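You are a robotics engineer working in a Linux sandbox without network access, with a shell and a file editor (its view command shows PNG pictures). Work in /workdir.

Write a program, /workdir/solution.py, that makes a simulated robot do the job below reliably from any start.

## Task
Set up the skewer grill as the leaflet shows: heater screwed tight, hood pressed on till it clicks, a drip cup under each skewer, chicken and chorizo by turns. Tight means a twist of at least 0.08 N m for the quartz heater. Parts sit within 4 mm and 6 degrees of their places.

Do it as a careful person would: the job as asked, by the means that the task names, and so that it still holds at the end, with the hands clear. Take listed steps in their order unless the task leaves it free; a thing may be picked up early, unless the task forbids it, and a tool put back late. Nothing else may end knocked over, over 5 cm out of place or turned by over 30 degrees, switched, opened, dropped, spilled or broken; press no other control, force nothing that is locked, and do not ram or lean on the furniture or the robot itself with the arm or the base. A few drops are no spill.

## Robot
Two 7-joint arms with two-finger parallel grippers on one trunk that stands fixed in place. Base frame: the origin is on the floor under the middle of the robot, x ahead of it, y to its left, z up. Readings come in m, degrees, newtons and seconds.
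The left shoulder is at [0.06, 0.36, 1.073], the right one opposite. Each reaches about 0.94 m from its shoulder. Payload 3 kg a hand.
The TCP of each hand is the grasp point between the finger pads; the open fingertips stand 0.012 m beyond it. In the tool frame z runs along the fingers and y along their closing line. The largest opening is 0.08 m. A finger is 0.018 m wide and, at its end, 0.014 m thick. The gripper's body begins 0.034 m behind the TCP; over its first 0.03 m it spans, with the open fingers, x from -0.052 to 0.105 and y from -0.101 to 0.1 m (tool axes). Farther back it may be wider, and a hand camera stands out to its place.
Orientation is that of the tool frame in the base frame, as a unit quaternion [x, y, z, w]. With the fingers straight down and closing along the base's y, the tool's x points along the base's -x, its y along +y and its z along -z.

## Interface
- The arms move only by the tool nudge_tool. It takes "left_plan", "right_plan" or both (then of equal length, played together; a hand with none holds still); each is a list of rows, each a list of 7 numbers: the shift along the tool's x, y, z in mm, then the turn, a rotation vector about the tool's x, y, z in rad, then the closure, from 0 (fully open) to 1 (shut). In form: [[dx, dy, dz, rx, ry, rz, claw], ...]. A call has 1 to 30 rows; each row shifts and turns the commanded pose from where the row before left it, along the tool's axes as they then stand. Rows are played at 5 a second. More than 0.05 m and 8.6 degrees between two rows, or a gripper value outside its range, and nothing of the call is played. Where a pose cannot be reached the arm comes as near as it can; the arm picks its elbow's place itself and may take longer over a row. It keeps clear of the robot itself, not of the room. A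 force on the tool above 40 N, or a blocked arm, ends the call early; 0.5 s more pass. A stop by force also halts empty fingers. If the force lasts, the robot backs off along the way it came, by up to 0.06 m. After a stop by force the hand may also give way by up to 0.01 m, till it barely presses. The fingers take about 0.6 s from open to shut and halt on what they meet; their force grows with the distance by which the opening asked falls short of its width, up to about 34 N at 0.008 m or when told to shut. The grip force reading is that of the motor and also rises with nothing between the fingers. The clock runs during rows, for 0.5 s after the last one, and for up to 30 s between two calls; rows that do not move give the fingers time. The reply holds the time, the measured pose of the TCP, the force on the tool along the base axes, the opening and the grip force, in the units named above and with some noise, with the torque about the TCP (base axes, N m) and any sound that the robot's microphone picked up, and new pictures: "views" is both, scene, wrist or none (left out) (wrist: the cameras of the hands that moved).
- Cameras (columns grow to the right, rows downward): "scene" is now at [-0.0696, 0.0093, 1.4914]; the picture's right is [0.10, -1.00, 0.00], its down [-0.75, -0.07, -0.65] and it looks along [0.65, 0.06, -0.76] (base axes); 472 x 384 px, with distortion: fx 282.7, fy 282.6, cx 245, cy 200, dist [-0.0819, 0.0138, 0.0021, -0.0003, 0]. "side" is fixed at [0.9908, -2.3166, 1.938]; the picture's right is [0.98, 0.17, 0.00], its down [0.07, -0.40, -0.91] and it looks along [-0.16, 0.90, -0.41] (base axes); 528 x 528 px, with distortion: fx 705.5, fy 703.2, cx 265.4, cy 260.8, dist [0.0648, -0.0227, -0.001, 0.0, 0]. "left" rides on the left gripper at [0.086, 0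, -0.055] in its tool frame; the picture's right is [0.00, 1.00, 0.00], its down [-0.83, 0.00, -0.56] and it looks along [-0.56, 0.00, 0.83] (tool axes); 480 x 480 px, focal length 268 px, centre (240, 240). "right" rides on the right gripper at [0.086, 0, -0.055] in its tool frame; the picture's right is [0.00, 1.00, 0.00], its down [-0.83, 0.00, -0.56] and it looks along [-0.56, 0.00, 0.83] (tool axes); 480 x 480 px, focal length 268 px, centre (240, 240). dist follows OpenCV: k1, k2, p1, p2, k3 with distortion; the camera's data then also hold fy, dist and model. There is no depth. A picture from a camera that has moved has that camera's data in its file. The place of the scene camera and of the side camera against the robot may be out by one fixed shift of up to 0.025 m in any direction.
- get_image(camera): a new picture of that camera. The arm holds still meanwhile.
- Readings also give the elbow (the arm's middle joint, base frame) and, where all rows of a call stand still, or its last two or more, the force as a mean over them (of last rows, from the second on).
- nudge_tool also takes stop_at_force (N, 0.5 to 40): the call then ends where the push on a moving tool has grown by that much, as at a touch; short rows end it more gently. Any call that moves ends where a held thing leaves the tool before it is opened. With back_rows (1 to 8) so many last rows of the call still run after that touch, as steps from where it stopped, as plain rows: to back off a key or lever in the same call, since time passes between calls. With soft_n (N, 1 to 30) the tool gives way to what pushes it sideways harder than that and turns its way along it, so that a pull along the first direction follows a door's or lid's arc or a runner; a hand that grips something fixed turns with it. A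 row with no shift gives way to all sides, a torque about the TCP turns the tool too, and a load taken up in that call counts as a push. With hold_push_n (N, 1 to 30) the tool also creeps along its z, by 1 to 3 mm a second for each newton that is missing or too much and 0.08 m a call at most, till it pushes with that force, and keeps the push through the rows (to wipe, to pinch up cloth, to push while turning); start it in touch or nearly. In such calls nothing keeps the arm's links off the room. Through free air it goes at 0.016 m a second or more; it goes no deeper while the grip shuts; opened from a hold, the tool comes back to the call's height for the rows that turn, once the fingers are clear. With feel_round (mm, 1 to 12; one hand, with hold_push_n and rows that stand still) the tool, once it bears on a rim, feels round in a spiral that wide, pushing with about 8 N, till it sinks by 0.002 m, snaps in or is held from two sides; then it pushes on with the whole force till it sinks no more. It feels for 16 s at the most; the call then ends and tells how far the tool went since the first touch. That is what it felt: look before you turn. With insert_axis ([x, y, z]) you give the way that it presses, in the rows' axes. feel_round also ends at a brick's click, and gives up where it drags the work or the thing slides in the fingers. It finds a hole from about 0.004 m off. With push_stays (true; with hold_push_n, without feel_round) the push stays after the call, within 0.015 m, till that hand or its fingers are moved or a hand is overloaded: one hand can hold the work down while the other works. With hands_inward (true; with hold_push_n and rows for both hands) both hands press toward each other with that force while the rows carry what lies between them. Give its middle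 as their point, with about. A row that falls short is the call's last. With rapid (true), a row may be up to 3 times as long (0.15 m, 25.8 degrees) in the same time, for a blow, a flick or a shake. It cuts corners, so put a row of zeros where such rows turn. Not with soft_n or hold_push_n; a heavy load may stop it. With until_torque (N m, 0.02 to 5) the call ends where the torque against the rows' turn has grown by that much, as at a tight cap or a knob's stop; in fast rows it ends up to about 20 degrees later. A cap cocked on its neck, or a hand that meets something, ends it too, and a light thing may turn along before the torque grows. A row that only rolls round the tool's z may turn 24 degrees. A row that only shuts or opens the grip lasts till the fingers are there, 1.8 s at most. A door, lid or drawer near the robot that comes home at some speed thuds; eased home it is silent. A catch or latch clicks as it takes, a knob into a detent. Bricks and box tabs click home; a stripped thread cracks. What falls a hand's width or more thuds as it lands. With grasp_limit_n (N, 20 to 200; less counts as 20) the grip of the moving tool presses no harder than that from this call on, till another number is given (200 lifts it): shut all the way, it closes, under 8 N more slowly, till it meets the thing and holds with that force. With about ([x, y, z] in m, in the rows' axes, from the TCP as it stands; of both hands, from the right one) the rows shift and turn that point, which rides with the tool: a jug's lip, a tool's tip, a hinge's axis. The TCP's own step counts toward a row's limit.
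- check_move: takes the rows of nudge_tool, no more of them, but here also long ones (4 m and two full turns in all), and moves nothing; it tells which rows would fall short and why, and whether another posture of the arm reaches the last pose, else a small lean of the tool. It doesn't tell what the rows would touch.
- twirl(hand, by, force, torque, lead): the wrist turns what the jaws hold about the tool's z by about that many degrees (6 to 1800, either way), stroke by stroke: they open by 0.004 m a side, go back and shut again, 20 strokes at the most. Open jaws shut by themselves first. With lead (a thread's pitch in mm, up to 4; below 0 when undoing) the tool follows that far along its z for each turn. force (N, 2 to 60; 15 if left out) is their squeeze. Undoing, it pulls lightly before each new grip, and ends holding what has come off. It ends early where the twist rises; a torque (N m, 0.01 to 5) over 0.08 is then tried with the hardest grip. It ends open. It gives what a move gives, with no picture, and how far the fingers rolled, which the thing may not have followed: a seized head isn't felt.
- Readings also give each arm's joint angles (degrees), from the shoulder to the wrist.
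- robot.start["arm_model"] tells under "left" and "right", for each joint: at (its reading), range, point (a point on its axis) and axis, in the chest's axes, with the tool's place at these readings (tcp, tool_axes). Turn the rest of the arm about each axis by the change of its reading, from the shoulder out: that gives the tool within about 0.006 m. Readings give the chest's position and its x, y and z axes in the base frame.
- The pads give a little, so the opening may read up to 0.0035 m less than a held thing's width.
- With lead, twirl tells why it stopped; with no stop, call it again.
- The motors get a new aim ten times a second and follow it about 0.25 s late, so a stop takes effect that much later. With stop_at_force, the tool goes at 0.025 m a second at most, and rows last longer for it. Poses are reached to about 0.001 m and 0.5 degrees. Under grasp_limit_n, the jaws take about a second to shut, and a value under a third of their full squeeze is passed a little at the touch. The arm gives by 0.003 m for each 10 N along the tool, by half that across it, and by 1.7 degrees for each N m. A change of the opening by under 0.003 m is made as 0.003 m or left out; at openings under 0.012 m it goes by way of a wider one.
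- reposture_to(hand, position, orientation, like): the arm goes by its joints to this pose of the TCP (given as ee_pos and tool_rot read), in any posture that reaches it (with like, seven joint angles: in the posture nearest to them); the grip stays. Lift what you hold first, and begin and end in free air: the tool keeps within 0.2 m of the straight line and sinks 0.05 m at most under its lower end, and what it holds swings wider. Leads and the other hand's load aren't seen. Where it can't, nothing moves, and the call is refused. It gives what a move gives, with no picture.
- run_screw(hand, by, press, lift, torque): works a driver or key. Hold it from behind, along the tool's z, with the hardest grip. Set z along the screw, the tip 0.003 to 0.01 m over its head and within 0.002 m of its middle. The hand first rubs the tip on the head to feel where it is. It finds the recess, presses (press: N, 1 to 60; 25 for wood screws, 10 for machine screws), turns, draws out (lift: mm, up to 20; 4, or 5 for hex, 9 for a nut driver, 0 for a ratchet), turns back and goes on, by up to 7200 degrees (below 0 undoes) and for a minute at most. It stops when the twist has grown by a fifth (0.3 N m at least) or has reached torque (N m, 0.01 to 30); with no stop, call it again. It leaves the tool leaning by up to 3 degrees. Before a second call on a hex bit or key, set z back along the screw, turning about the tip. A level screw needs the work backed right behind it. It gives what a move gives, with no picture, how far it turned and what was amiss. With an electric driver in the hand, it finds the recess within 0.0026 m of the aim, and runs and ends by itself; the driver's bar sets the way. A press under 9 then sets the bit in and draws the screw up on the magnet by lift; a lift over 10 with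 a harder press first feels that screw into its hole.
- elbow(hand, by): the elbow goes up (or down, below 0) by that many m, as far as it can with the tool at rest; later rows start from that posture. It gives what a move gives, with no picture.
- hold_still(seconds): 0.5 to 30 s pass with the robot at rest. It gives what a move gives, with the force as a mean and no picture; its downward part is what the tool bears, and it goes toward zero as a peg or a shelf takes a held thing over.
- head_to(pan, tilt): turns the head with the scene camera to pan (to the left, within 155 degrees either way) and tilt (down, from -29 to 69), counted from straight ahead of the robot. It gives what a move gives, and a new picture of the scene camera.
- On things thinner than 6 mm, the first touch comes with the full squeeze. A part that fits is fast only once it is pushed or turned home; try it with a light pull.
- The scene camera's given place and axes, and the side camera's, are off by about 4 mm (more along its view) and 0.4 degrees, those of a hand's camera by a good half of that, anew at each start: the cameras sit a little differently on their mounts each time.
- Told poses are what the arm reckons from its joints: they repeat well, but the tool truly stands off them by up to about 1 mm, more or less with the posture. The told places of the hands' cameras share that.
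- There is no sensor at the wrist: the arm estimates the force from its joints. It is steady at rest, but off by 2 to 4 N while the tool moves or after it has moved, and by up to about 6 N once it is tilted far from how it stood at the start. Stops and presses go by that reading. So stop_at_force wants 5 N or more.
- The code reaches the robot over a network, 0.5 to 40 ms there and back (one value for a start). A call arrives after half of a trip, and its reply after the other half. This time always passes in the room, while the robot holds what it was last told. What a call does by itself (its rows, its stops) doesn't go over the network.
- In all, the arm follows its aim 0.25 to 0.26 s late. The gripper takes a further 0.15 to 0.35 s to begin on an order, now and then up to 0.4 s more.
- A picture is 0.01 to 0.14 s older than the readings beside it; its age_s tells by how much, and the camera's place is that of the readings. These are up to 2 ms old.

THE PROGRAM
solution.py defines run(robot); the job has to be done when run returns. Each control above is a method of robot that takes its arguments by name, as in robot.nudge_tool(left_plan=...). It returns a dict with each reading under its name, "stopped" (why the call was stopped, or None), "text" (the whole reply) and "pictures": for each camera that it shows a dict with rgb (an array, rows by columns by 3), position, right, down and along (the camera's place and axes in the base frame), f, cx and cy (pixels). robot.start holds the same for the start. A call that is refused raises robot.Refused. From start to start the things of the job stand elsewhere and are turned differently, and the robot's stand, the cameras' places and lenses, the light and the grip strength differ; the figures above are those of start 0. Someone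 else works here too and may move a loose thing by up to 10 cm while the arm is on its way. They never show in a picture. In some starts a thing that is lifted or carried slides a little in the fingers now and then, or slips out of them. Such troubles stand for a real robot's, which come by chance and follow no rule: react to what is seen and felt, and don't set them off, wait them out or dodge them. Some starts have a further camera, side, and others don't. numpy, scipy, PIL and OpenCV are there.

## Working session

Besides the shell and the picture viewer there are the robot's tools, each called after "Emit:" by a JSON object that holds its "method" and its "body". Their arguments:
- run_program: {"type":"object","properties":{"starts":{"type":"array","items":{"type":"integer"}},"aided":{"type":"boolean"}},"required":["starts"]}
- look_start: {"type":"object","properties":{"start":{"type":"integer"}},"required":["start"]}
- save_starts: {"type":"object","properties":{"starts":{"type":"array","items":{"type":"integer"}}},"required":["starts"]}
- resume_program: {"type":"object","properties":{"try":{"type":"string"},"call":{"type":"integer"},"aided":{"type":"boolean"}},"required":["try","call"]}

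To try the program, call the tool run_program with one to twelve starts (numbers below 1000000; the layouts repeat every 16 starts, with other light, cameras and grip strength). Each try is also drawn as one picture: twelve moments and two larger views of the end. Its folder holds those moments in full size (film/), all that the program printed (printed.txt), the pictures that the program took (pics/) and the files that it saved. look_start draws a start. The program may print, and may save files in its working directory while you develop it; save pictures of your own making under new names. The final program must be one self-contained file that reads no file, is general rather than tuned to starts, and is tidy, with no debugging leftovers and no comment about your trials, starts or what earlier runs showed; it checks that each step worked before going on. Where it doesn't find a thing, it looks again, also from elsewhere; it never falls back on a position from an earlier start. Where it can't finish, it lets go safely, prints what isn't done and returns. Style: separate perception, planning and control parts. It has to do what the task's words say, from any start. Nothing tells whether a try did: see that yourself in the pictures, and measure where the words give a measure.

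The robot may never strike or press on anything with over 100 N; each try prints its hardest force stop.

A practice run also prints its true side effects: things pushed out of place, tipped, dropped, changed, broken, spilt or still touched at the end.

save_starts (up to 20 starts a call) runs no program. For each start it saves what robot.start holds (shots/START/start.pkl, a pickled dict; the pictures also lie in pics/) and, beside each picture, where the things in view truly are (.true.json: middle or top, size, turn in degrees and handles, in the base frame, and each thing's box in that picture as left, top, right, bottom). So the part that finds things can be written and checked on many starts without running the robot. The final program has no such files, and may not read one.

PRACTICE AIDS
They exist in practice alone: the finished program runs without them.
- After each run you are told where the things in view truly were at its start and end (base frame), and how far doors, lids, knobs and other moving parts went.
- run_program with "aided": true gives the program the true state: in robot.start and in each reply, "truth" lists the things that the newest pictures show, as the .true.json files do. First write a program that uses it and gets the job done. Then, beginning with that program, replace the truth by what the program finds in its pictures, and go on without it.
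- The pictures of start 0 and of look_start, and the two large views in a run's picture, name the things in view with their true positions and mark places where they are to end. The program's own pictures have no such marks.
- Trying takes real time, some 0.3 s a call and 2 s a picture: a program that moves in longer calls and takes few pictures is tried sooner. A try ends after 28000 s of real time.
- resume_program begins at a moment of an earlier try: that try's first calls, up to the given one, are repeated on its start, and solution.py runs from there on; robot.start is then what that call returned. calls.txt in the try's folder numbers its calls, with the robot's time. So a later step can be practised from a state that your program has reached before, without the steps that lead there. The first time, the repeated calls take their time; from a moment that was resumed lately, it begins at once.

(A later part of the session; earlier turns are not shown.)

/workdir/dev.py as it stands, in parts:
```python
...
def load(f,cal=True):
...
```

```bash
cd /workdir && cat src/c_plan.py
```

```text
# ======================================================================================
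# Planning
# ======================================================================================

UPPER_ARM, FOREARM, WRIST_BACK, WRIST_ASIDE = 0.3266, 0.3928, 0.207, 0.088
APPROACH = 0.07          # length of the last, straight way to a grip
LIFT = 0.05              # height of the first, straight way up with a part
FINGER_GAP = 6 * MM      # room on each side of a part when the fingers come and go
LEAST_CLEARANCE = 5 * MM
GOOD_CLEARANCE = 22 * MM


def arm_posture(side, pose):
    """Stretch from shoulder to wrist, wrist bend, forearm twist and wrist roll, elbow up."""
    to_flange = pose.p - WRIST_BACK * pose.z - SHOULDER[side]
    ahead = unit(to_flange * [1, 1, 0])
    across = np.cross(UP, ahead)
    guide = unit(ahead - 0.3 * UP)
    aside = unit(guide - (guide @ pose.z) * pose.z)
    to_wrist = to_flange - WRIST_ASIDE * aside
    stretch = norm(to_wrist)
    cosine = (stretch ** 2 + FOREARM ** 2 - UPPER_ARM ** 2) / (2 * stretch * FOREARM)
    dip = np.arccos(min(cosine, 1.0)) - np.arcsin(to_wrist[2] / stretch) + np.radians(12.1)
    forearm = np.cos(dip) * ahead - np.sin(dip) * UP
    bend = np.degrees(np.arctan2(forearm @ aside, forearm @ pose.z))
    twist = np.degrees(np.arcsin(np.clip(across @ pose.z, -1, 1)))
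    roll = wrap(SIDES[side] * azimuth_of([-aside @ pose.R[:, 0], -aside @ pose.R[:, 1]]), -45)
    return SHOULDER[side] + to_wrist, forearm, stretch, bend, twist, roll


def strain(side, pose):
    """How awkward a tool pose is for the arm; infinite where it cannot be taken."""
    _, _, stretch, bend, twist, roll = arm_posture(side, pose)
    if not (0.3 < stretch < 0.7175 and bend > -27 and abs(twist) < 50 and -190 < roll < 100):
        return np.inf
    return ((max(stretch - 0.685, 0) / 0.02) ** 2 + (twist / 35) ** 2 + (roll / 150) ** 2
            + (max(abs(roll + 45) - 120, 0) / 20) ** 2)


def box_points(x, y, z, spacing):
    """Points on the faces of a box, given in mm."""
    axes = [np.linspace(a, b, int(np.ceil(abs(b - a) / spacing)) + 1) for a, b in (x, y, z)]
    grid = np.array(list(product(*axes)))
    on_face = np.isin(grid[:, 0], x) | np.isin(grid[:, 1], y) | np.isin(grid[:, 2], z)
    return grid[on_face] * MM


def ring_points(radius, heights, count):
    return np.array([radius * heading(360 * i / count) + h * UP for h in heights for i in range(count)]) * MM


@lru_cache(maxsize=None)
def hand_points(opening):
    """Points on the gripper in the tool frame: those of the fingertips, and all others."""
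    half = opening / 2 / MM
    tips = [box_points((-9, 9), (s * half, s * (half + 14.5)), (-7, 12), 10) for s in (-1, 1)]
    rest = [box_points((-10, 10), (s * (half + 15), s * (half + 27)), (-36, -20), 12) for s in (-1, 1)]
    rest += [box_points((-20, 20), (-102, 102), (-125, -34), 21),
             box_points((-53, -29), (-18, 18), (-80, -44), 18),
             box_points((76, 99), (-13, 13), (-80, -50), 16),
             box_points((99, 112), (-13, 13), (-75, -62), 26),
             box_points((35, 75), (-5, 5), (-92, -76), 20),
             ring_points(45, range(-110, -200, -25), 14),
             box_points((25, 68), (25, 68), (-145, -115), 22)]
    return np.vstack(tips), np.vstack(rest)


@lru_cache(maxsize=None)
def part_points(kind):
    return np.vstack([ring_points(radius, np.linspace(bottom, top, int((top - bottom) / 15) + 2), 10)
                      for _, _, radius, bottom, top in kind.hull])


class Obstacles:
    """The table top and the hulls of some things."""

    def __init__(self, world, without=None):
        rows = [(*thing.pose.outward(np.array([x, y, (bottom + top) / 2]) * MM), *thing.pose.z,
                 radius * MM, (top - bottom) / 2 * MM)
                for thing in world.things(without) for x, y, radius, bottom, top in thing.kind.hull]
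        rows = np.array(rows)
        self.middle, self.axis, self.radius, self.half = rows[:, :3], rows[:, 3:6], rows[:, 6], rows[:, 7]
        self.table = world.table

    def distance(self, points, table=True):
        """The least distance of these points from any obstacle."""
        along = points @ self.axis.T - np.sum(self.middle * self.axis, axis=1)
        square = np.sum(points ** 2, axis=1)[:, None] - 2 * points @ self.middle.T + np.sum(self.middle ** 2, axis=1)
        out = np.sqrt(np.maximum(square - along ** 2, 0)) - self.radius
        over = np.abs(along) - self.half
        least = np.where((out > 0) & (over > 0), np.sqrt(out ** 2 + over ** 2), np.maximum(out, over)).min()
        return min(least, points[:, 2].min() - self.table) if table else least

    def clearance(self, side, pose, opening, load=None):
        """Room round the hand, wrist and load. Fingertips work close to things and need less."""
        tips, rest = hand_points(round(opening, 3))
        if load is not None:
            rest = np.vstack([rest, load.pose.outward(part_points(load.kind))])
        wrist, forearm, *_ = arm_posture(side, pose)
        across = unit(np.cross(UP, forearm))
        links = np.array([wrist - back * forearm + out * across
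                          for back in (0, 0.06, 0.12) for out in (-0.06, 0, 0.06)])
        return min(self.distance(pose.outward(rest)), 3 * self.distance(pose.outward(tips) + 4 * MM * UP),
                   self.distance(links) - 0.055)


@dataclass(frozen=True)
class Grip:
    """How the tool stands to a part: turned about its axis, tilted, and short of the axis."""
    azimuth: float
    tilt: float
    short: float = 0.0

    def tool_pose(self, thing, table):
        upright = align(UP, thing.pose.z)
        pose = Pose(thing.point(thing.kind.grip_height) - self.short * upright @ heading(self.azimuth),
                    upright @ tool_axes(self.azimuth, self.tilt))
        lowest = pose.outward(hand_points(open_width(thing.kind))[0])[:, 2].min()
        return pose.raised(max(table + 2.5 * MM - lowest, 0.0))


@dataclass(frozen=True)
class Transfer:
    """One hand takes a part with one grip and sets it down with another turn of the same grip."""
    cost: float
    side: str
    thing: Thing
    target: Thing
    take: Grip
    put: Grip
    early: float = 0.0   # height over its seat at which the part is let go


def open_width(kind):
    return round(kind.grip_width * MM + 2 * FINGER_GAP, 3)


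def way_cost(side, poses, opening, obstacles):
    """The cost of a few tool poses that a hand has to pass through."""
    cost = 0.0
    for pose in poses:
        cost = max(cost, strain(side, pose))
        if cost == np.inf:
            return cost
    room = GOOD_CLEARANCE
    for pose in poses:
        room = min(room, obstacles.clearance(side, pose, opening))
        if room < LEAST_CLEARANCE:
            return np.inf
    return cost + ((GOOD_CLEARANCE - room) / (7 * MM)) ** 2


def best_grip(side, thing, tilt, short, obstacles, rise):
    """The cheapest grip of this tilt on a part that is to rise, or come down, by so much."""
    best = (np.inf, None)
    for azimuth in range(0, 360, 8):
        grip = Grip(azimuth, tilt, short)
        pose = grip.tool_pose(thing, obstacles.table)
        way = [pose, pose.raised(rise / 2), pose.raised(rise), pose.backed(APPROACH)]
        if strain(side, pose) < best[0]:
            cost = way_cost(side, way, open_width(thing.kind), obstacles)
            if cost < best[0]:
                best = (cost, grip)
    return best


def best_put(side, target, tilt, short, obstacles):
    """Cost, grip and height of release. A cup on its spindle may slide down the last bit."""
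    on_spindle = target.kind is CUP and target.pose.p[2] > obstacles.table + 0.03
    best = (np.inf, None, 0.0)
    for early in (0.0, 0.008, 0.016) if on_spindle else (0.0,):
        if best[0] > 100 * early:
            rise = max(target.kind.entry * MM + 0.02, 0.1 if on_spindle else 0.05) - early
            cost, grip = best_grip(side, Thing(target.kind, target.pose.raised(early)), tilt, short, obstacles, rise)
            if cost + 100 * early < best[0]:
                best = (cost + 100 * early, grip, early)
    return best


def plan_transfer(world, things, target, tilts):
    """The best way to bring one of these parts to the target in one go, or None."""
    best = None
    at_target = Obstacles(world, without=things[0] if len(things) == 1 else None)
    around = {thing: Obstacles(world, without=thing) for thing in things}
    for short, (rank, tilt), side in product((0.0, 4 * MM, 8 * MM), enumerate(tilts), SIDES):
        cost = 0.1 * rank + (short / (3 * MM)) ** 2
        short = np.copysign(short, tilt)
        if best and cost >= best.cost:
            continue
        put_cost, put, early = best_put(side, target, tilt, short, at_target)
        for thing in things:
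            if put is None or (best and cost + put_cost >= best.cost):
                break
            take_cost, take = best_grip(side, thing, tilt, short, around[thing], LIFT)
            if take and (best is None or cost + put_cost + take_cost < best.cost):
                best = Transfer(cost + put_cost + take_cost, side, thing, target, take, put, early)
    return best


def plan_regrip(world, things, seat):
    """A transfer to a bare spot of the table from which a part can go on to its seat, or None."""
    obstacles = Obstacles(world)
    spots = [p for p in world.bare if obstacles.distance(p[None] + 5 * MM * UP, table=False) > 0.06]
    spots.sort(key=lambda p: max(norm(p - shoulder) for shoulder in SHOULDER.values()))
    for spot in spots[:8]:
        parked = Thing(seat.kind, Pose(spot))
        if plan_transfer(world, [parked], seat, seat.kind.tilts):
            transfer = plan_transfer(world, things, parked, seat.kind.tilts)
            if transfer:
                return transfer
    return None


TURN_SCALE = 0.25   # metres of a way that one radian of turning counts as


def to_state(side, pose):
    """A pose as six numbers: place, turn about the vertical as the wrist counts it, and swing."""
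    swing = align(-UP, pose.z)
    middle = azimuth_of(pose.p - SHOULDER[side]) + SIDES[side] * arm_posture(side, pose)[-1]
    azimuth = wrap(azimuth_of(-(swing.T @ pose.R)[:, 0]), middle)
    swing = Rotation.from_matrix(swing).as_rotvec() @ turn(UP, azimuth)
    return np.r_[pose.p, TURN_SCALE * np.radians(azimuth), TURN_SCALE * swing[:2]]


def to_pose(state):
    swing = Rotation.from_rotvec(np.r_[state[4:] / TURN_SCALE, 0]).as_matrix()
    return Pose(state[:3], turn(UP, np.degrees(state[3] / TURN_SCALE)) @ swing @ FINGERS_DOWN)


def between(a, b, step):
    """States from a (left out) to b, at most one step apart."""
    return np.linspace(a, b, int(norm(b - a) / step) + 2)[1:]


class Router:
    """Finds ways through free air for one hand, with or without a load."""

    def __init__(self, side, opening, obstacles, load=None):
        self.side, self.opening, self.obstacles, self.load = side, opening, obstacles, load
        self.ends, self.wanted = [], GOOD_CLEARANCE
        self.random = np.random.default_rng(0)

    def room(self, pose):
        return self.obstacles.clearance(self.side, pose, self.opening, self.load)

    def free(self, state):
        """Near the ends of the way a state needs little more room than they have."""
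        pose = to_pose(state)
        needed = min(self.wanted, *(min(room - MM, LEAST_CLEARANCE) + 0.25 * norm((state - end)[[0, 1, 3]])
                                    for end, room in self.ends))
        reached = norm(state - self.ends[0][0]) < 0.08 or strain(self.side, pose) < np.inf
        return reached and self.room(pose) >= needed

    def clear(self, *states):
        return all(self.free(state) for a, b in zip(states, states[1:]) for state in between(a, b, 0.015))

    def route(self, start, end):
        """The states at the corners of a way from start to end, or None."""
        a, b = to_state(self.side, start), to_state(self.side, end)
        self.ends = [(a, self.room(start)), (b, self.room(end))]
        for self.wanted in (GOOD_CLEARANCE, 12 * MM, 7 * MM):
            way = self.over_the_top(a, b) or self.explore(a, b)
            if way:
                return way
        return None

    def over_the_top(self, a, b):
        for height in max(a[2], b[2]) + np.arange(0, 0.31, 0.02):
            top_a, top_b = np.r_[a[:2], height, a[3:]], np.r_[b[:2], height, b[3:]]
            if self.clear(top_a, top_b) and self.clear(a, top_a) and self.clear(top_b, b):
                return [a, top_a, top_b, b]
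        return None

    def explore(self, a, b):
        """Grows a random tree from each end till they meet, and straightens the way found."""
        trees = [[[a]], [[b]]]
        low, high = np.minimum(a, b) - [0.2, 0.2, 0, 0.15, 0, 0], np.maximum(a, b) + [0.1, 0.2, 0.25, 0.15, 0, 0]
        for count in range(600):
            branch = self.grow(trees[count % 2], self.random.uniform(low, high))
            other = self.grow(trees[1 - count % 2], branch[-1])
            if np.allclose(branch[-1], other[-1]):
                way = branch + other[-2::-1]
                return self.straighten(way[::-1] if count % 2 else way)
        return None

    def grow(self, tree, aim):
        branch = tree[np.argmin(norm(np.array([branch[-1] for branch in tree]) - aim))]
        for state in between(branch[-1], aim, 0.029):
            if not self.clear(branch[-1], state):
                break
            branch = branch + [state]
            tree.append(branch)
        return branch

    def straighten(self, way):
        corners, at = [way[0]], 0
        while at < len(way) - 1:
            at = next((i for i in range(len(way) - 1, at, -1) if self.clear(way[at], way[i])), at + 1)
            corners.append(way[at])
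        return corners
```

```bash
cd /workdir && cat src/d_ctl.py src/stub.py
```

```text
# ======================================================================================
# Control
# ======================================================================================

FULL_OPENING = 0.08


class Setback(Exception):
    """A step did not work; the job looks again and retries."""


class Arm:
    """One arm. Every move starts from the pose that was last measured."""

    def __init__(self, robot, side):
        self.robot, self.side = robot, side
        self.reply = robot.start
        self.closure = float(np.clip(1 - self.opening / FULL_OPENING, 0, 1))
        self.load = None   # the part in the fingers, with its pose in the tool frame

    @property
    def pose(self):
        return Pose(np.array(self.reply[f"{self.side}_ee_pos"]),
                    Rotation.from_quat(self.reply[f"{self.side}_tool_rot"]).as_matrix())

    @property
    def opening(self):
        return self.reply[f"{self.side}_gripper_width"]

    @property
    def heard(self):
        return str(self.reply.get("heard", ""))

    def play(self, poses, **options):
        """Plays one row for each pose, and returns why it stopped early, or None."""
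        rows = []
        for before, after in zip([self.pose, *poses], poses):
            step = before.inverse() @ after
            rows.append([*map(float, step.p / MM), *map(float, Rotation.from_matrix(step.R).as_rotvec()), self.closure])
        for first in range(0, len(rows), 30):
            self.reply = self.robot.nudge_tool(**{f"{self.side}_plan": rows[first:first + 30]}, **options)
            if self.load and self.opening < 0.6 * self.load.kind.grip_width * MM:
                name, self.load = self.load.kind.name, None
                raise Setback(f"the {name} left the fingers")
            if self.reply["stopped"]:
                return self.reply["stopped"]
        return None

    def line(self, goal, step):
        return [to_pose(state) for state in between(to_state(self.side, self.pose), to_state(self.side, goal), step)]

    def travel(self, corners):
        """Follows a way through free air, easing into and out of its corners."""
        step = 0.028 if self.load else 0.035
        poses = []
        for a, b in zip(corners, corners[1:]):
            if norm(b - a) > MM:
                shares = np.linspace(0, np.pi, int(np.pi / 2 * norm(b - a) / step) + 3)[1:]
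                poses += [to_pose(a + (b - a) * (1 - np.cos(share)) / 2) for share in shares]
        stopped = self.play(poses + [to_pose(corners[-1])])
        if stopped:
            raise Setback(f"a move was stopped: {stopped}")

    def settle(self, goal, tolerance=0.35 * MM):
        """Takes out what is left between the tool and a pose close by."""
        for _ in range(3):
            if norm(to_state(self.side, self.pose) - to_state(self.side, goal)) < 3 * tolerance \
                    and norm(self.pose.p - goal.p) < tolerance:
                break
            if self.play(self.line(goal, 0.005) + [goal], stop_at_force=10):
                raise Setback("the hand met something")
        if norm(self.pose.p - goal.p) > 3 * MM:
            raise Setback("the arm does not reach its aim")

    def feel(self, goal, force, step):
        """Moves straight toward a pose; True if it met this force on the way."""
        return bool(self.play(self.line(goal, step) + [goal], stop_at_force=force))

    def open_to(self, opening):
        self.load = None
        self.closure = float(np.clip(1 - opening / FULL_OPENING, 0, 1))
        self.play([self.pose] * 2)

    def shut(self, force):
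        self.closure = 1.0
        self.play([self.pose] * 2, grasp_limit_n=force)

    def twirl(self, **how):
        self.reply = self.robot.twirl(hand=self.side, **how)
        self.closure = float(np.clip(1 - self.opening / FULL_OPENING, 0, 1))
        return self.reply["fingers rolled"], self.reply["stopped"]
import pickle,time
np.set_printoptions(suppress=True,precision=4)
K={'red grill base':BASE,'quartz heater':HEATER,'slotted heater guard':GUARD,'guard hood':HOOD,'drip cup':CUP,'chicken skewer':CHICKEN,'chorizo skewer':CHORIZO}
PARK={s:Pose(np.array([0.47,0.36*g,1.08]),tool_axes(-30*g,0)) for s,g in SIDES.items()}
def view_pose(target,dist,az,tilt):
    R=tool_axes(az,tilt);return Pose(np.array(target)-R@(CAMERA_ALONG*dist+CAMERA_PLACE),R)
class Job:
    def __init__(s,robot):
        s.robot=robot;s.arms={h:Arm(robot,h) for h in SIDES};s.w=World();s.n=0
    def snap(s,h,tag):
        r=s.robot.get_image(camera=h);s.n+=1
        pickle.dump({**(s.arms[h].reply if h in SIDES else {}),**r,'filled':[(x.kind.name,x.spindle) for x in s.w.filled]},open(f'p{s.n:03d}_{tag}.pkl','wb'))
        out=[]
        for t in r['truth']:
            if t['name'] in K:
                k=K[t['name']];th=Thing(k,Pose(np.r_[t['centre'][:2],t['centre'][2]-t['size'][2]/2],turn(UP,t['yaw'])));th.t=t;out.append(th)
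        return out
    def goto(s,h,pose,skip=None):
        a=s.arms[h];t0=time.time();w=Router(h,a.opening,Obstacles(s.w,skip),a.load).route(a.pose,pose)
        if not w: raise Setback('no route')
        if time.time()-t0>2:print('  route time',time.time()-t0,np.array(w))
        a.travel(w)
        if norm(a.pose.p-pose.p)>0.004 or any('reach' in k for k in a.reply): print('  SHORT',a.pose.p,pose.p,[v for k,v in a.reply.items() if 'reach' in k])
    def post(s,h,tag): print('  ',tag,s.arms[h].pose.p,s.arms[h].reply[h+'_joint angles'],np.round(arm_posture(h,s.arms[h].pose)[2:],3),s.arms[h].reply[h+'_wrist_force'])
    def park(s,h):
        if norm(s.arms[h].pose.p-PARK[h].p)>0.02: s.goto(h,PARK[h])
    def upd(s,T,first=False):
        w=s.w
        w.base=[t for t in T if t.kind is BASE][0];w.loose=[]
        for t in T:
            if t.kind is not BASE and norm((t.pose.p-w.base.pose.p)[:2])>0.11 and not any(norm(t.pose.p-o.pose.p)<0.01 for o in w.loose): w.loose.append(t)
        if first:
            w.fixtures=[Thing(RACK_SOCKET,Pose(np.r_[t.pose.p[:2],0.74])) for t in w.loose if t.kind in(CHICKEN,CHORIZO)]
            w.bare=[np.array([x,y,0.74]) for x in np.arange(0.58,0.8,0.03) for y in np.arange(-0.3,0.3,0.03)]
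    def survey(s):
        T=[]
        for h,tg,az in(('left',[0.78,0.22,0.76],15),('left',[0.78,0.2,0.76],-25),('right',[0.78,-0.28,0.84],-15),('right',[0.78,-0.26,0.84],25)):
            s.goto(h,view_pose(tg,0.38,az,0));T+=s.snap(h,'survey')
        s.upd(T)
    def transfer(s,p,slot):
        h=p.side;a=s.arms[h];k=p.thing.kind;w=s.w
        s.park('left' if h=='right' else 'right')
        a.open_to(open_width(k))
        s.goto(h,p.take.tool_pose(p.thing,w.table).backed(APPROACH))
        T=[t for t in s.snap(h,k.name+'_hover') if t.kind is k and norm(t.pose.p-p.thing.pose.p)<0.005]
        if not T: raise Setback('MOVED')
        g=p.take.tool_pose(T[0],w.table)
        if a.feel(g,7,0.005): raise Setback('touch on approach')
        a.settle(g);s.post(h,'grasp')
        T=[t for t in s.snap(h,k.name+'_between') if t.kind is k and norm(t.pose.p-p.thing.pose.p)<0.005]
        if not T: raise Setback('MOVED late')
        a.shut(200);print('   width',a.opening,a.reply[h+'_grasp_force'])
        a.load=Thing(k,a.pose.inverse()@T[0].pose);w.loose.remove(p.thing)
        a.play(a.line(a.pose.raised(LIFT),0.008))
        put=p.put.tool_pose(p.target,w.table)
        up=(k.entry*MM if slot else 0)+0.012
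        s.goto(h,put.raised(up));a.settle(put.raised(up))
        T=s.snap(h,k.name+'_above');c=a.pose.outward(a.load.middle)
        t=min([t for t in T if t.kind is k],key=lambda t:norm(t.middle-c));d=t.middle-c
        print('   inhand',np.round(d*1000,1),t.t['tilt'],'SLID' if norm(d)>0.0025 or t.t['tilt']>2 else '')
        for b in T:
            if b.kind is BASE:
                if norm(b.pose.p-w.base.pose.p)>0.002:print('   BASE MOVED',b.pose.p-w.base.pose.p)
                w.base=b
        tg=w.seat(slot) if slot else p.target
        put=a.pose.shifted(tg.middle-t.middle);a.settle(put.raised(up))
        hit=a.feel(put.raised(p.early or -0.004),6,0.004 if k is GUARD else 0.0025);s.post(h,'put')
        left=a.pose.p[2]-put.p[2]-p.early;print('   hit',hit,round(left*1000,1))
        if k is HOOD:
            a.feel(put.raised(-0.018),28,0.001);print('   heard',a.heard,a.pose.p[2]-put.p[2])
        s.snap(h,k.name+'_seated')
        a.open_to(a.opening+0.009)
        if slot:w.filled.add(slot)
        else:w.loose.append(tg)
        a.play(a.line(a.pose.backed(APPROACH),0.012))
        T=s.snap(h,k.name+'_done');t=min([t for t in T if t.kind is k],key=lambda t:norm(t.middle-tg.middle));print('   result',np.round((t.middle-tg.middle)*1000,1),t.t['tilt'])
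def run(robot):
    j=Job(robot);w=j.w;j.upd(j.snap('scene','scene')+j.snap('left','start')+j.snap('right','start'),True)
    for h in SIDES:j.park(h)
    robot.head_to(pan=0,tilt=42);j.snap('scene','scene')
    for h,g in SIDES.items():
        for az,tilt,d in((10,25,0.3),(-35,0,0.24),(-90,10,0.24),(-35,30,0.22)):
            j.goto(h,view_pose(w.base.point(50),d,az*g,tilt));j.snap(h,'calib')
        j.park(h)
    j.survey();j.upd(w.loose+[w.base],True)
    slots=[Slot(HEATER),Slot(GUARD),Slot(HOOD)]+[Slot(CUP,j) for j in (1,2,0,3,5,4)]+[Slot(CHICKEN,j) for j in (2,4,0)]+[Slot(CHORIZO,j) for j in (3,1,5)]
    for s in slots:
        for att in range(4):
            if s in w.filled:break
            try:
                c=[t for t in w.loose if t.kind is s.kind and (not hasattr(t,'t') or t.t['tilt']<8)]
                if not c: print(s,'none upright');break
                p=plan_transfer(w,c,w.seat(s),s.kind.tilts);sl=s
                if not p:p=plan_regrip(w,c,w.seat(s));sl=None
                if not p: print(s,'NO PLAN');break
                print(s,'' if sl else 'REGRIP',round(p.cost,1),p.side,p.take,p.put.azimuth,p.early,j.arms[p.side].reply['time_s'])
                j.transfer(p,sl)
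                if s.kind is HEATER and sl:
                    j.park('left');a=j.arms['right'];a.open_to(0.044);g=Grip(25,0).tool_pose(w.seat(s),0.74)
                    j.goto('right',g.raised(0.06));j.snap('right','screw');a.feel(g,7,0.005);a.settle(g)
                    print('   twirl',a.twirl(by=1100,force=20,torque=0.2,lead=4));a.play(a.line(a.pose.raised(0.06),0.015));j.snap('right','screwed')
            except Setback as e:
                a=j.arms[p.side];print('SETBACK',e,a.pose.p,a.reply['time_s'],a.reply['stopped'],a.heard)
                a.open_to(0.07);a.play(a.line(a.pose.raised(0.06),0.015));old=w.loose+[w.base]
                j.park(p.side);j.survey()
                for t in w.loose+[w.base]:
                    if not any(norm(t.pose.p-o.pose.p)<0.004 for o in old):print('   NEW',t.t,'from',p.thing.pose.p)
    for h in SIDES:j.park(h)
    for h,g in SIDES.items():
        j.goto(h,view_pose(w.base.point(120),0.3,-20*g,20));j.snap(h,'final');j.park(h)
    print(' '*3000)
```

```bash
cd /workdir && cat dev.py t3.py t4.py cal.py mont.py crop.py; ls runs; ls runs/010_start6 | head -100; ls shots/0 shots/0/pics
```

```text
import os
os.environ['OMP_NUM_THREADS']=os.environ['OPENBLAS_NUM_THREADS']='1'
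import glob,pickle,time,sys
for f in ('a_model','b_see','b_find','c_plan'):
    if os.path.exists(f'/workdir/src/{f}.py'): exec(compile(open(f'/workdir/src/{f}.py').read(),f'/workdir/src/{f}.py','exec'))
np.set_printoptions(suppress=True,precision=2,linewidth=200)
K={'red grill base':BASE,'quartz heater':HEATER,'slotted heater guard':GUARD,'guard hood':HOOD,'drip cup':CUP,'chicken skewer':CHICKEN,'chorizo skewer':CHORIZO}
RUNS=sorted(glob.glob('runs/009*')+glob.glob('runs/010*'));I3=np.eye(3);NOM=Pose(np.zeros(3))
MOUNT=pickle.load(open('mounts.pkl','rb')) if os.path.exists('mounts.pkl') else {}
def load(f,cal=True):
    f=glob.glob(f)[0];d=pickle.load(open(f,'rb'));h=list(d['pictures'])[0]
    tool=Pose(np.array(d[h+'_ee_pos']),Rotation.from_quat(d[h+'_tool_rot']).as_matrix())
    m=MOUNT.get((os.path.dirname(f),h)) if cal else None
    v=View(d['pictures'][h],tool,d[h+'_gripper_width'],Pose(*m) if m else NOM);v.d=d;v.h=h;v.f=f;v.T=[]
    for t in d.get('truth',[]):
        if t['name'] in K:
            th=Thing(K[t['name']],Pose(np.r_[t['centre'][:2],t['centre'][2]-t['size'][2]/2],turn(UP,t['yaw'])));th.t=t;v.T.append(th)
    v.base=([t for t in v.T if t.kind is BASE]+[None])[0]
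    return v
def draw(v,things,sc=2,text='',crop=None,occl=True):
    im=cv2.resize(np.ascontiguousarray(v.d['pictures'][v.h]['rgb'][...,::-1]),None,fx=sc,fy=sc,interpolation=cv2.INTER_CUBIC)
    cs,_=cv2.findContours(cv2.resize(v.open,None,fx=sc,fy=sc,interpolation=0),cv2.RETR_LIST,1);cv2.drawContours(im,cs,-1,(255,128,0),1)
    for t in things:
        eye=t.pose.inward(v.pose.p);P,_=surface_of(t.kind).edges(eye,2.5*norm(eye)/v.focal);P=t.pose.outward(P)
        if occl:P=P[v.shows(P,[o for o in things if o is not t])]
        for u in v.project(P): cv2.circle(im,tuple((((u+.5)*sc-.5)*16).round().astype(int)),10,(0,255,255),-1,cv2.LINE_AA,4)
    if crop:
        c=((v.project(things[0].middle))*sc).astype(int).clip(crop,480*sc-crop);im=im[c[1]-crop:c[1]+crop,c[0]-crop:c[0]+crop]
    im=im[::-1,::-1].copy();cv2.putText(im,text,(5,18),0,0.5,(255,255,0),1);return im
def grid(ims,cols,out='v/a.png'):
    ims=ims+[0*ims[0]]*(-len(ims)%cols);cv2.imwrite(out,np.vstack([np.hstack(ims[i:i+cols]) for i in range(0,len(ims),cols)]))
from dev import *
from multiprocessing import Pool
def one(R):
    out=[];rng=np.random.default_rng(1)
    for f in sorted(glob.glob(R+'/p*_above.pkl')):
        n=int(f.split('/p')[1][:3]);name=f.split('_')[-2];H,B,A=[load(f'{R}/p{n-i:03d}*') for i in(2,1,0)]
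        near=lambda v,c:min([t for t in v.T if t.kind.name==name],key=lambda t:norm(t.point(t.kind.grip_height)-c))
        t=near(B,B.tool.p);k=t.kind;oth=[o for o in H.T if norm(o.pose.p-t.pose.p)>0.005];sk=k in(CHICKEN,CHORIZO)
        fr=slides(4*MM,*I3[:2])+slides(MM,UP)+swings(2 if sk else 0.3,*I3[:2])
        h,sh=refine([H],Thing(k,t.pose.shifted(rng.normal(size=3)*[3*MM,3*MM,.5*MM])),fr,oth,t.middle)
        b,sb=refine([H,B],h,fr,oth,h.middle)
        held=Thing(k,A.tool@(B.tool.inverse()@b.pose));x,y,z=A.tool.R.T;ta=near(A,A.tool.p);oth=[o for o in A.T if o is not ta]
        a,sa=refine([A],held,slides(4*MM,np.cross(y,UP))+slides(8*MM,UP)+slides(MM,y)+swings(4,y)+swings(1,x,z),oth,A.tool.p)
        bs,ss=(refine([A],A.base,slides(3*MM,*I3[:2])+slides(MM,UP)+swings(2,UP),[o for o in oth if o is not A.base]+[a]) if A.base else (None,0))
        db=(bs.pose.p-A.base.pose.p)/MM if ss else np.zeros(3)
        out.append((name,f,np.r_[(h.middle-t.middle)/MM,sh,(b.middle-t.middle)/MM,sb,(a.middle-ta.middle)/MM-db,a.lean-ta.t['tilt'],sa,db,ss]))
    return out
with Pool(2) as p:O=sum(p.map(one,RUNS),[])
for k in K.values():
    E=np.array([e for n,f,e in O if n==k.name])
    if len(E):print(k.name,len(E),'\n mean',E.mean(0),'\n std ',E.std(0),'\n max ',np.abs(E).max(0),'\n minsupp',E[:,[3,7,12,16]].min(0))
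for n,f,e in O:
    if np.abs(e[[8,9,10,11]]).max()>2 or np.abs(e).max()>3:print(f,e)
from dev import *
from multiprocessing import Pool
def one(R):
    V=[load(f'{R}/p{n:03d}*') for n in(13,14,15,16)];T=[];o=R[5:]+'\n'
    for v in V:T+=[t for t in v.T if not any(norm(t.pose.p-u.pose.p)<0.005 for u in T)]
    known=[]
    for k,n in((BASE,1),(CHICKEN,3),(CHORIZO,3),(GUARD,1),(HEATER,1),(HOOD,1),(CUP,6)):
        t0=time.time();DEBUG.clear();sk=k in(CHICKEN,CHORIZO)
        if k is BASE:F=find(V,k,1,workspace_grid(0.008).reshape(-1,2),np.arange(0.6,0.9,0.008),[0],slides(5*MM,*I3)+swings(4,UP),known)
        else:F=find(V,k,n,workspace_grid(0.004).reshape(-1,2),[known[0].pose.p[2]+sk*RACK_FLOOR*MM],[0],slides(3*MM,*I3[:2])+slides(MM,UP)+swings(2 if sk else .3,*I3[:2]),known)
        known+=F
        o+=f'  {k.name} {len(F)}/{n} {time.time()-t0:.1f}s '+' '.join(f'{c:.2f}:{min(norm(t.middle-u.middle) for u in T if u.kind is k)/MM:.0f}' for t,c in DEBUG[:n+1])+';'
    return o
with Pool(2) as p:print('\n'.join(p.map(one,RUNS)))
from dev import *
M={};E=[]
for R in RUNS:
    for h,ns in(('left',(5,6,7,8)),('right',(9,10,11,12))):
        V=[load(f'{R}/p{n:03d}*',False) for n in ns if not(R.endswith('start7') and n==8)]
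        b0,s0=refine(V[:1],V[0].base,slides(3*MM,*I3)+swings(2,UP))
        m,b,s=mount_error(V,b0);M[R,h]=(m.p,m.R)
        V=[load(v.f,False) for v in V]
        for v in V:v.pose=v.pose@m
        e=np.std([refine([v],b,slides(3*MM,*I3)+swings(2,UP))[0].pose.p for v in V],0)/MM
        E.append(np.r_[m.p/MM,np.degrees(Rotation.from_matrix(m.R).as_rotvec()),(b.pose.p-V[0].base.pose.p)/MM,azimuth_of(b.pose.R[:,0])-V[0].base.t['yaw'],s,e])
E=np.array(E)
for i in(0,1):print(E[i::2].mean(0),'\n',E[i::2].std(0),'\n',np.abs(E[i::2]).max(0))
pickle.dump(M,open('mounts.pkl','wb'))
import sys,pickle,cv2,numpy as np
# mont.py out cols scale files...
out,cols,sc=sys.argv[1],int(sys.argv[2]),float(sys.argv[3])
ims=[]
for f in sys.argv[4:]:
    if f.endswith('pkl'):
        d=pickle.load(open(f,'rb')); k=list(d['pictures'])[0]; im=d['pictures'][k]['rgb'][...,::-1]
        if k in('left','right'): im=im[::-1,::-1]
    else:
        im=cv2.imread(f)
        if 'left' in f or 'right' in f: im=im[::-1,::-1]
    im=cv2.resize(im,None,fx=sc,fy=sc,interpolation=cv2.INTER_CUBIC if sc>1 else cv2.INTER_AREA).copy()
    cv2.putText(im,f.split('/')[-1],(5,15),0,0.5,(0,255,255),1)
    ims.append(im)
H=max(i.shape[0] for i in ims);W=max(i.shape[1] for i in ims)
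rows=(len(ims)+cols-1)//cols
m=np.zeros((rows*H,cols*W,3),np.uint8)
for n,i in enumerate(ims): m[n//cols*H:n//cols*H+i.shape[0],n%cols*W:n%cols*W+i.shape[1]]=i
cv2.imwrite(out,m)
import sys,pickle,cv2,numpy as np,glob
# crop.py out scale file:x0,y0,x1,y1 ...  (upright coords)
ims=[]
for a in sys.argv[3:]:
    f,b=a.split(':');x0,y0,x1,y1=map(int,b.split(','));f=glob.glob(f)[0]
    im=list(pickle.load(open(f,'rb'))['pictures'].values())[0]['rgb'][::-1,::-1,::-1] if f.endswith('pkl') else cv2.imread(f)[::-1,::-1]
    ims.append(cv2.resize(im[y0:y1,x0:x1],None,fx=float(sys.argv[2]),fy=float(sys.argv[2]),interpolation=cv2.INTER_CUBIC))
H=max(i.shape[0] for i in ims);cv2.imwrite(sys.argv[1],np.hstack([np.pad(i,((0,H-i.shape[0]),(0,4),(0,0))) for i in ims]))
002_start1
003_start0
004_start0
005_start0
006_start0
007_start0
008_start0
009_start2
009_start7
009_start8
010_start1
010_start10
010_start11
010_start12
010_start13
010_start14
010_start15
010_start3
010_start4
010_start5
010_start6
010_start9
011_start3
calls.txt
film
film.png
p001_scene.pkl
p002_start.pkl
p003_start.pkl
p004_scene.pkl
p005_calib.pkl
p006_calib.pkl
p007_calib.pkl
p008_calib.pkl
p009_calib.pkl
p010_calib.pkl
p011_calib.pkl
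p012_calib.pkl
p013_survey.pkl
p014_survey.pkl
p015_survey.pkl
p016_survey.pkl
p017_heater_hover.pkl
p018_heater_between.pkl
p019_heater_above.pkl
p020_heater_seated.pkl
p021_heater_done.pkl
p022_screw.pkl
p023_screwed.pkl
p024_guard_hover.pkl
p025_guard_between.pkl
p026_survey.pkl
p027_survey.pkl
p028_survey.pkl
p029_survey.pkl
p030_hood_hover.pkl
p031_hood_between.pkl
p032_hood_above.pkl
p033_hood_seated.pkl
p034_hood_done.pkl
p035_cup_hover.pkl
p036_cup_between.pkl
p037_cup_above.pkl
p038_cup_seated.pkl
p039_cup_done.pkl
p040_cup_hover.pkl
p041_cup_between.pkl
p042_cup_above.pkl
p043_cup_seated.pkl
p044_cup_done.pkl
p045_cup_hover.pkl
p046_cup_between.pkl
p047_cup_above.pkl
p048_cup_seated.pkl
p049_cup_done.pkl
p050_cup_hover.pkl
p051_cup_between.pkl
p052_cup_above.pkl
p053_cup_seated.pkl
p054_cup_done.pkl
p055_cup_hover.pkl
p056_cup_between.pkl
p057_cup_above.pkl
p058_cup_seated.pkl
p059_cup_done.pkl
p060_cup_hover.pkl
p061_cup_between.pkl
p062_cup_above.pkl
p063_cup_seated.pkl
p064_cup_done.pkl
p065_chicken_hover.pkl
p066_chicken_between.pkl
p067_chicken_above.pkl
p068_chicken_seated.pkl
p069_chicken_done.pkl
p070_chicken_hover.pkl
p071_chicken_between.pkl
p072_chicken_above.pkl
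p073_chicken_seated.pkl
p074_chicken_done.pkl
p075_chicken_hover.pkl
p076_chicken_between.pkl
p077_chicken_above.pkl
p078_chicken_seated.pkl
p079_chicken_done.pkl
p080_chorizo_hover.pkl
p081_chorizo_between.pkl
p082_chorizo_above.pkl
p083_chorizo_seated.pkl
p084_chorizo_done.pkl
p085_chorizo_hover.pkl
p086_chorizo_between.pkl
p087_chorizo_above.pkl
p088_chorizo_seated.pkl
p089_chorizo_done.pkl
p090_chorizo_hover.pkl
p091_chorizo_between.pkl
p092_chorizo_above.pkl
p093_chorizo_seated.pkl
p094_chorizo_done.pkl
p095_final.pkl
p096_final.pkl
pics
shots/0:
pics
start.pkl

shots/0/pics:
000_left.json
000_left.png
000_left.true.json
000_right.json
000_right.png
000_right.true.json
000_scene.json
000_scene.png
000_scene.true.json
000_side.json
000_side.png
000_side.true.json
```

View /workdir/start0/pics/000_scene.png

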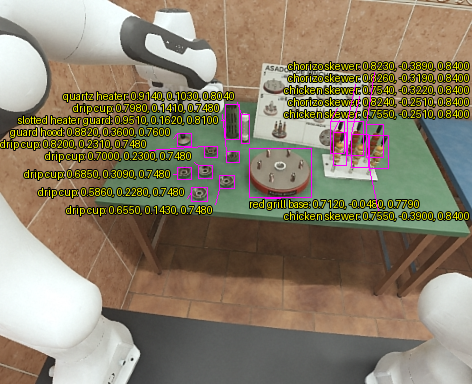

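View /workdir/start0/pics/000_side.png

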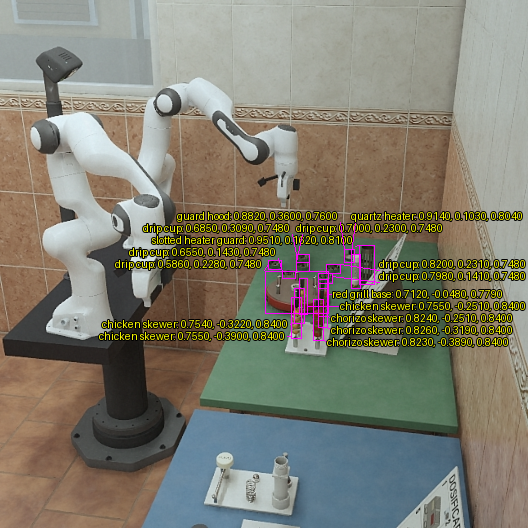

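```bash
cd /workdir && R=runs/010_start6 && python mont.py v/a.png 4 0.85 $R/p005* $R/p006* $R/p007* $R/p008* $R/p013* $R/p014* $R/p015* $R/p016* $R/p026* $R/p067* $R/p095* $R/p096*
```

```text
(no output)
```

View /workdir/v/a.png

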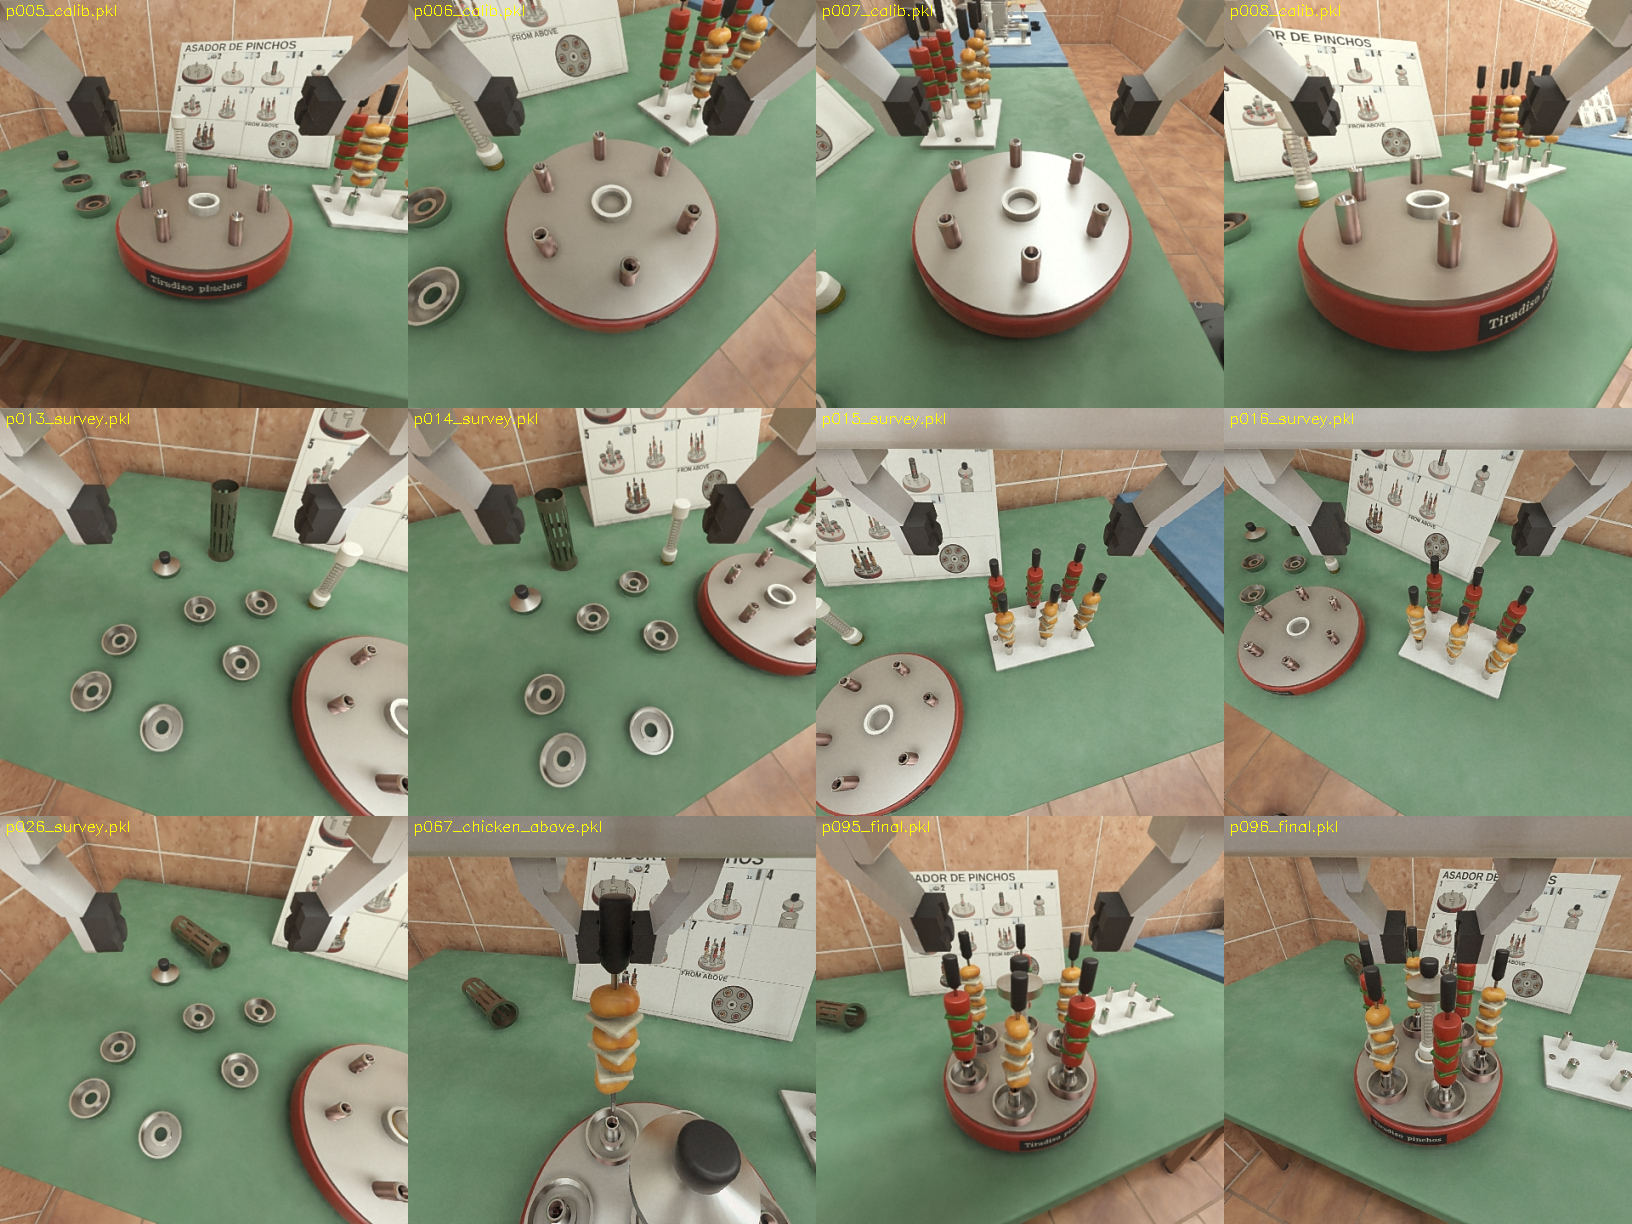

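```bash
cd /workdir && sed -i 's/P,_=surface_of(t.kind).edges(eye,2.5\*norm(eye)\/v.focal)/P=surface_of(t.kind).edges(eye,2.5*norm(eye)\/v.focal)[0]/' dev.py && cat > t.py <<'E'
from dev import *
for n in (5,7,8,9,12):
    v=load(f'runs/009_start7/p{n:03d}*');print(n,v.base.t['centre'],v.base.t['yaw'],v.tool.p)
for s in range(16):
    d=pickle.load(open(f'shots/{s}/start.pkl','rb'));print(s,d['left_ee_pos'],d['right_ee_pos'],d['left_joint angles'],d['right_joint angles'])
E
python t.py; ls runs/010_start6 | tail -4; grep -h -A7 '^hood' runs/010_start{1,3,4,5,9,10}/printed.txt | grep -E 'hit|heard|result'; grep -h 'hit' runs/010*/printed.txt | awk '{print $2, int($3+100.5)-100}' | sort | uniq -c; grep -h NEW runs/0{09,10}*/printed.txt | cut -c1-260
```

```text
5 [0.717, -0.061, 0.779] -111.0 [ 0.56 -0.09  0.93]
7 [0.717, -0.061, 0.779] -111.0 [0.72 0.01 0.92]
8 [0.674, -0.018, 0.779] -110.0 [ 0.64 -0.01  0.88]
9 [0.653, 0.003, 0.779] -109.0 [ 0.56 -0.03  0.93]
12 [0.653, 0.003, 0.779] -109.0 [ 0.64 -0.12  0.88]
0 [0.6251, 0.2335, 1.0262] [0.3798, -0.632, 1.0262] [7.6, 7.8, 5.2, 115.5, -0.8, 56.7, 13.2] [-40.8, -18.9, 0.4, 146.0, 0.2, 52.9, -40.5]
1 [0.4887, 0.2712, 1.1094] [0.6042, -0.2631, 1.0673] [4.1, -20.9, 6.8, 134.8, 2.7, 66.0, 9.4] [5.7, 1.2, 4.5, 117.7, -0.1, 61.2, 10.2]
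2 [0.51, 0.2412, 1.0523] [0.3857, -0.6252, 1.0067] [8.2, -12.9, 6.4, 135.8, 1.7, 57.0, 13.4] [-36.4, -17.2, -2.8, 147.5, -1.1, 49.5, -38.4]
3 [0.5022, 0.2368, 1.0369] [0.3815, -0.6295, 1.0409] [7.4, -12.9, 7.9, 138.3, 2.2, 54.6, 13.8] [-40.2, -20.1, 0.2, 144.7, 0.1, 55.5, -40.0]
4 [0.5798, 0.2997, 1.0659] [0.5891, -0.1883, 1.0423] [4.6, -3.8, 2.0, 123.8, 0.1, 60.0, 6.5] [13.1, 3.1, 4.9, 119.1, -0.3, 57.7, 18.3]
5 [0.5602, 0.2661, 1.0234] [0.3816, -0.6293, 1.0102] [4.0, -3.4, 6.5, 130.1, 0.5, 53.4, 10.2] [-40.5, -17.6, 0.6, 147.2, 0.4, 50.3, -40.1]
6 [0.4944, 0.2218, 1.0111] [0.6597, -0.1663, 1.0454] [10.0, -11.4, 7.5, 140.8, 1.9, 50.4, 16.1] [13.9, 15.5, 4.5, 101.9, -1.3, 62.7, 18.8]
7 [0.5569, 0.2407, 1.0128] [0.5646, -0.219, 1.0965] [5.9, -2.3, 7.6, 130.4, 0.4, 51.9, 13.2] [10.2, -5.1, 5.3, 120.7, 0.6, 64.4, 15.1]
8 [0.4727, 0.2329, 1.0057] [0.3842, -0.6273, 1.0584] [9.5, -15.1, 7.5, 145.4, 2.6, 49.6, 15.2] [-38.8, -21.3, -0.6, 143.1, -0.2, 58.2, -39.2]
9 [0.4848, 0.2869, 1.0768] [0.6161, -0.1831, 1.0483] [3.3, -20.3, 6.0, 139.2, 2.4, 61.3, 7.9] [12.0, 7.3, 5.8, 112.7, -0.8, 60.1, 18.3]
10 [0.5368, 0.2356, 1.0531] [0.3803, -0.6315, 1.0118] [8.0, -8.2, 6.4, 130.8, 1.1, 57.4, 13.8] [-39.3, -17.6, -1.0, 147.0, -0.5, 50.6, -39.9]
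11 [0.5246, 0.1973, 1.1018] [0.382, -0.6293, 1.0698] [13.6, -10.8, 5.3, 126.2, 1.1, 64.6, 18.3] [-39.7, -22.0, -0.1, 142.0, -0.1, 60.0, -39.8]
12 [0.497, 0.1984, 1.0905] [0.3809, -0.6309, 1.006] [11.8, -15.0, 8.0, 132.1, 2.4, 62.8, 18.4] [-40.9, -17.1, 0.7, 147.5, 0.3, 49.6, -40.4]
13 [0.597, 0.3386, 1.0277] [0.3807, -0.6314, 1.0223] [2.5, 0.9, -0.2, 124.2, -0.2, 54.9, 2.3] [-37.3, -18.6, -2.8, 146.3, -1.2, 52.2, -39.2]
14 [0.5448, 0.2149, 1.0726] [0.3828, -0.6284, 1.0543] [9.4, -7.1, 7.0, 126.5, 1.0, 60.6, 15.8] [-40.4, -21.0, 0.7, 143.4, 0.2, 57.7, -39.9]
15 [0.5589, 0.199, 1.0244] [0.5248, -0.2477, 1.1054] [13.0, -1.0, 4.8, 127.0, 0.1, 54.0, 17.8] [5.7, -13.4, 7.4, 128.2, 2.0, 65.2, 12.1]
p096_final.pkl
pics
printed.txt
solution.py
   hit True 1.2
   heard snap 0.000200000000000089
   result [-1.  0.  0.] 0
   hit True 1.6
   heard snap -0.0010999999999998789
   result [0. 0. 0.] 0
   hit True 1.3
   heard snap -0.0012999999999999678
   result [1. 1. 0.] 0
   hit True 1.2
   heard snap -0.0020999999999999908
   result [1. 0. 0.] 0
   hit True 1.4
   heard snap -0.0022999999999999687
   result [1. 0. 0.] 0
   hit True 1.0
   heard snap -0.0013999999999999568
   result [1. 1. 0.] 0
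      6 False -1
      1 False -5
     16 False 0
     11 False 1
      1 False 2
      1 True -1
    110 True 0
     24 True 1
      1 True 13
      3 True 2
      1 True 24
      2 True 29
      1 True 3
   NEW {'name': 'chicken skewer', 'centre': [0.752, -0.321, 0.84], 'size': [0.028, 0.027, 0.172], 'yaw': 27.0, 'tilt': 2, 'foot_top_z': [0.753, 0.927]} from [ 0.754 -0.322  0.754]
   NEW {'name': 'chorizo skewer', 'centre': [0.828, -0.321, 0.84], 'size': [0.028, 0.027, 0.172], 'yaw': -158.0, 'tilt': 2, 'foot_top_z': [0.753, 0.927]} from [ 0.826 -0.319  0.754]
   NEW {'name': 'chicken skewer', 'centre': [0.758, -0.387, 0.84], 'size': [0.028, 0.027, 0.172], 'yaw': -23.0, 'tilt': 2, 'foot_top_z': [0.753, 0.927]} from [ 0.755 -0.39   0.754]
   NEW {'name': 'guard hood', 'centre': [0.965, 0.358, 0.759], 'size': [0.054, 0.054, 0.04], 'yaw': -24.0, 'tilt': 121, 'foot_top_z': [0.718, 0.8]} from [0.924 0.331 0.74 ]
   NEW {'name': 'drip cup', 'centre': [0.603, 0.199, 0.748], 'size': [0.053, 0.05, 0.016], 'yaw': -77.0, 'tilt': 0, 'foot_top_z': [0.74, 0.756]} from [0.651 0.227 0.74 ]
   NEW {'name': 'drip cup', 'centre': [0.637, 0.151, 0.748], 'size': [0.053, 0.05, 0.016], 'yaw': -96.0, 'tilt': 0, 'foot_top_z': [0.74, 0.756]} from [0.639 0.15  0.74 ]
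   NEW {'name': 'drip cup', 'centre': [0.817, 0.383, 0.748], 'size': [0.053, 0.05, 0.016], 'yaw': -80.0, 'tilt': 0, 'foot_top_z': [0.74, 0.756]} from [0.741 0.33  0.74 ]
   NEW {'name': 'drip cup', 'centre': [0.813, 0.227, 0.748], 'size': [0.053, 0.05, 0.016], 'yaw': -56.0, 'tilt': 0, 'foot_top_z': [0.74, 0.756]} from [0.816 0.224 0.74 ]
   NEW {'name': 'drip cup', 'centre': [0.77, 0.145, 0.748], 'size': [0.053, 0.05, 0.016], 'yaw': -79.0, 'tilt': 0, 'foot_top_z': [0.74, 0.756]} from [0.765 0.144 0.74 ]
   NEW {'name': 'slotted heater guard', 'centre': [0.973, 0.285, 0.766], 'size': [0.056, 0.056, 0.14], 'yaw': -29.0, 'tilt': 92, 'foot_top_z': [0.73, 0.802]} from [0.952 0.231 0.74 ]
```

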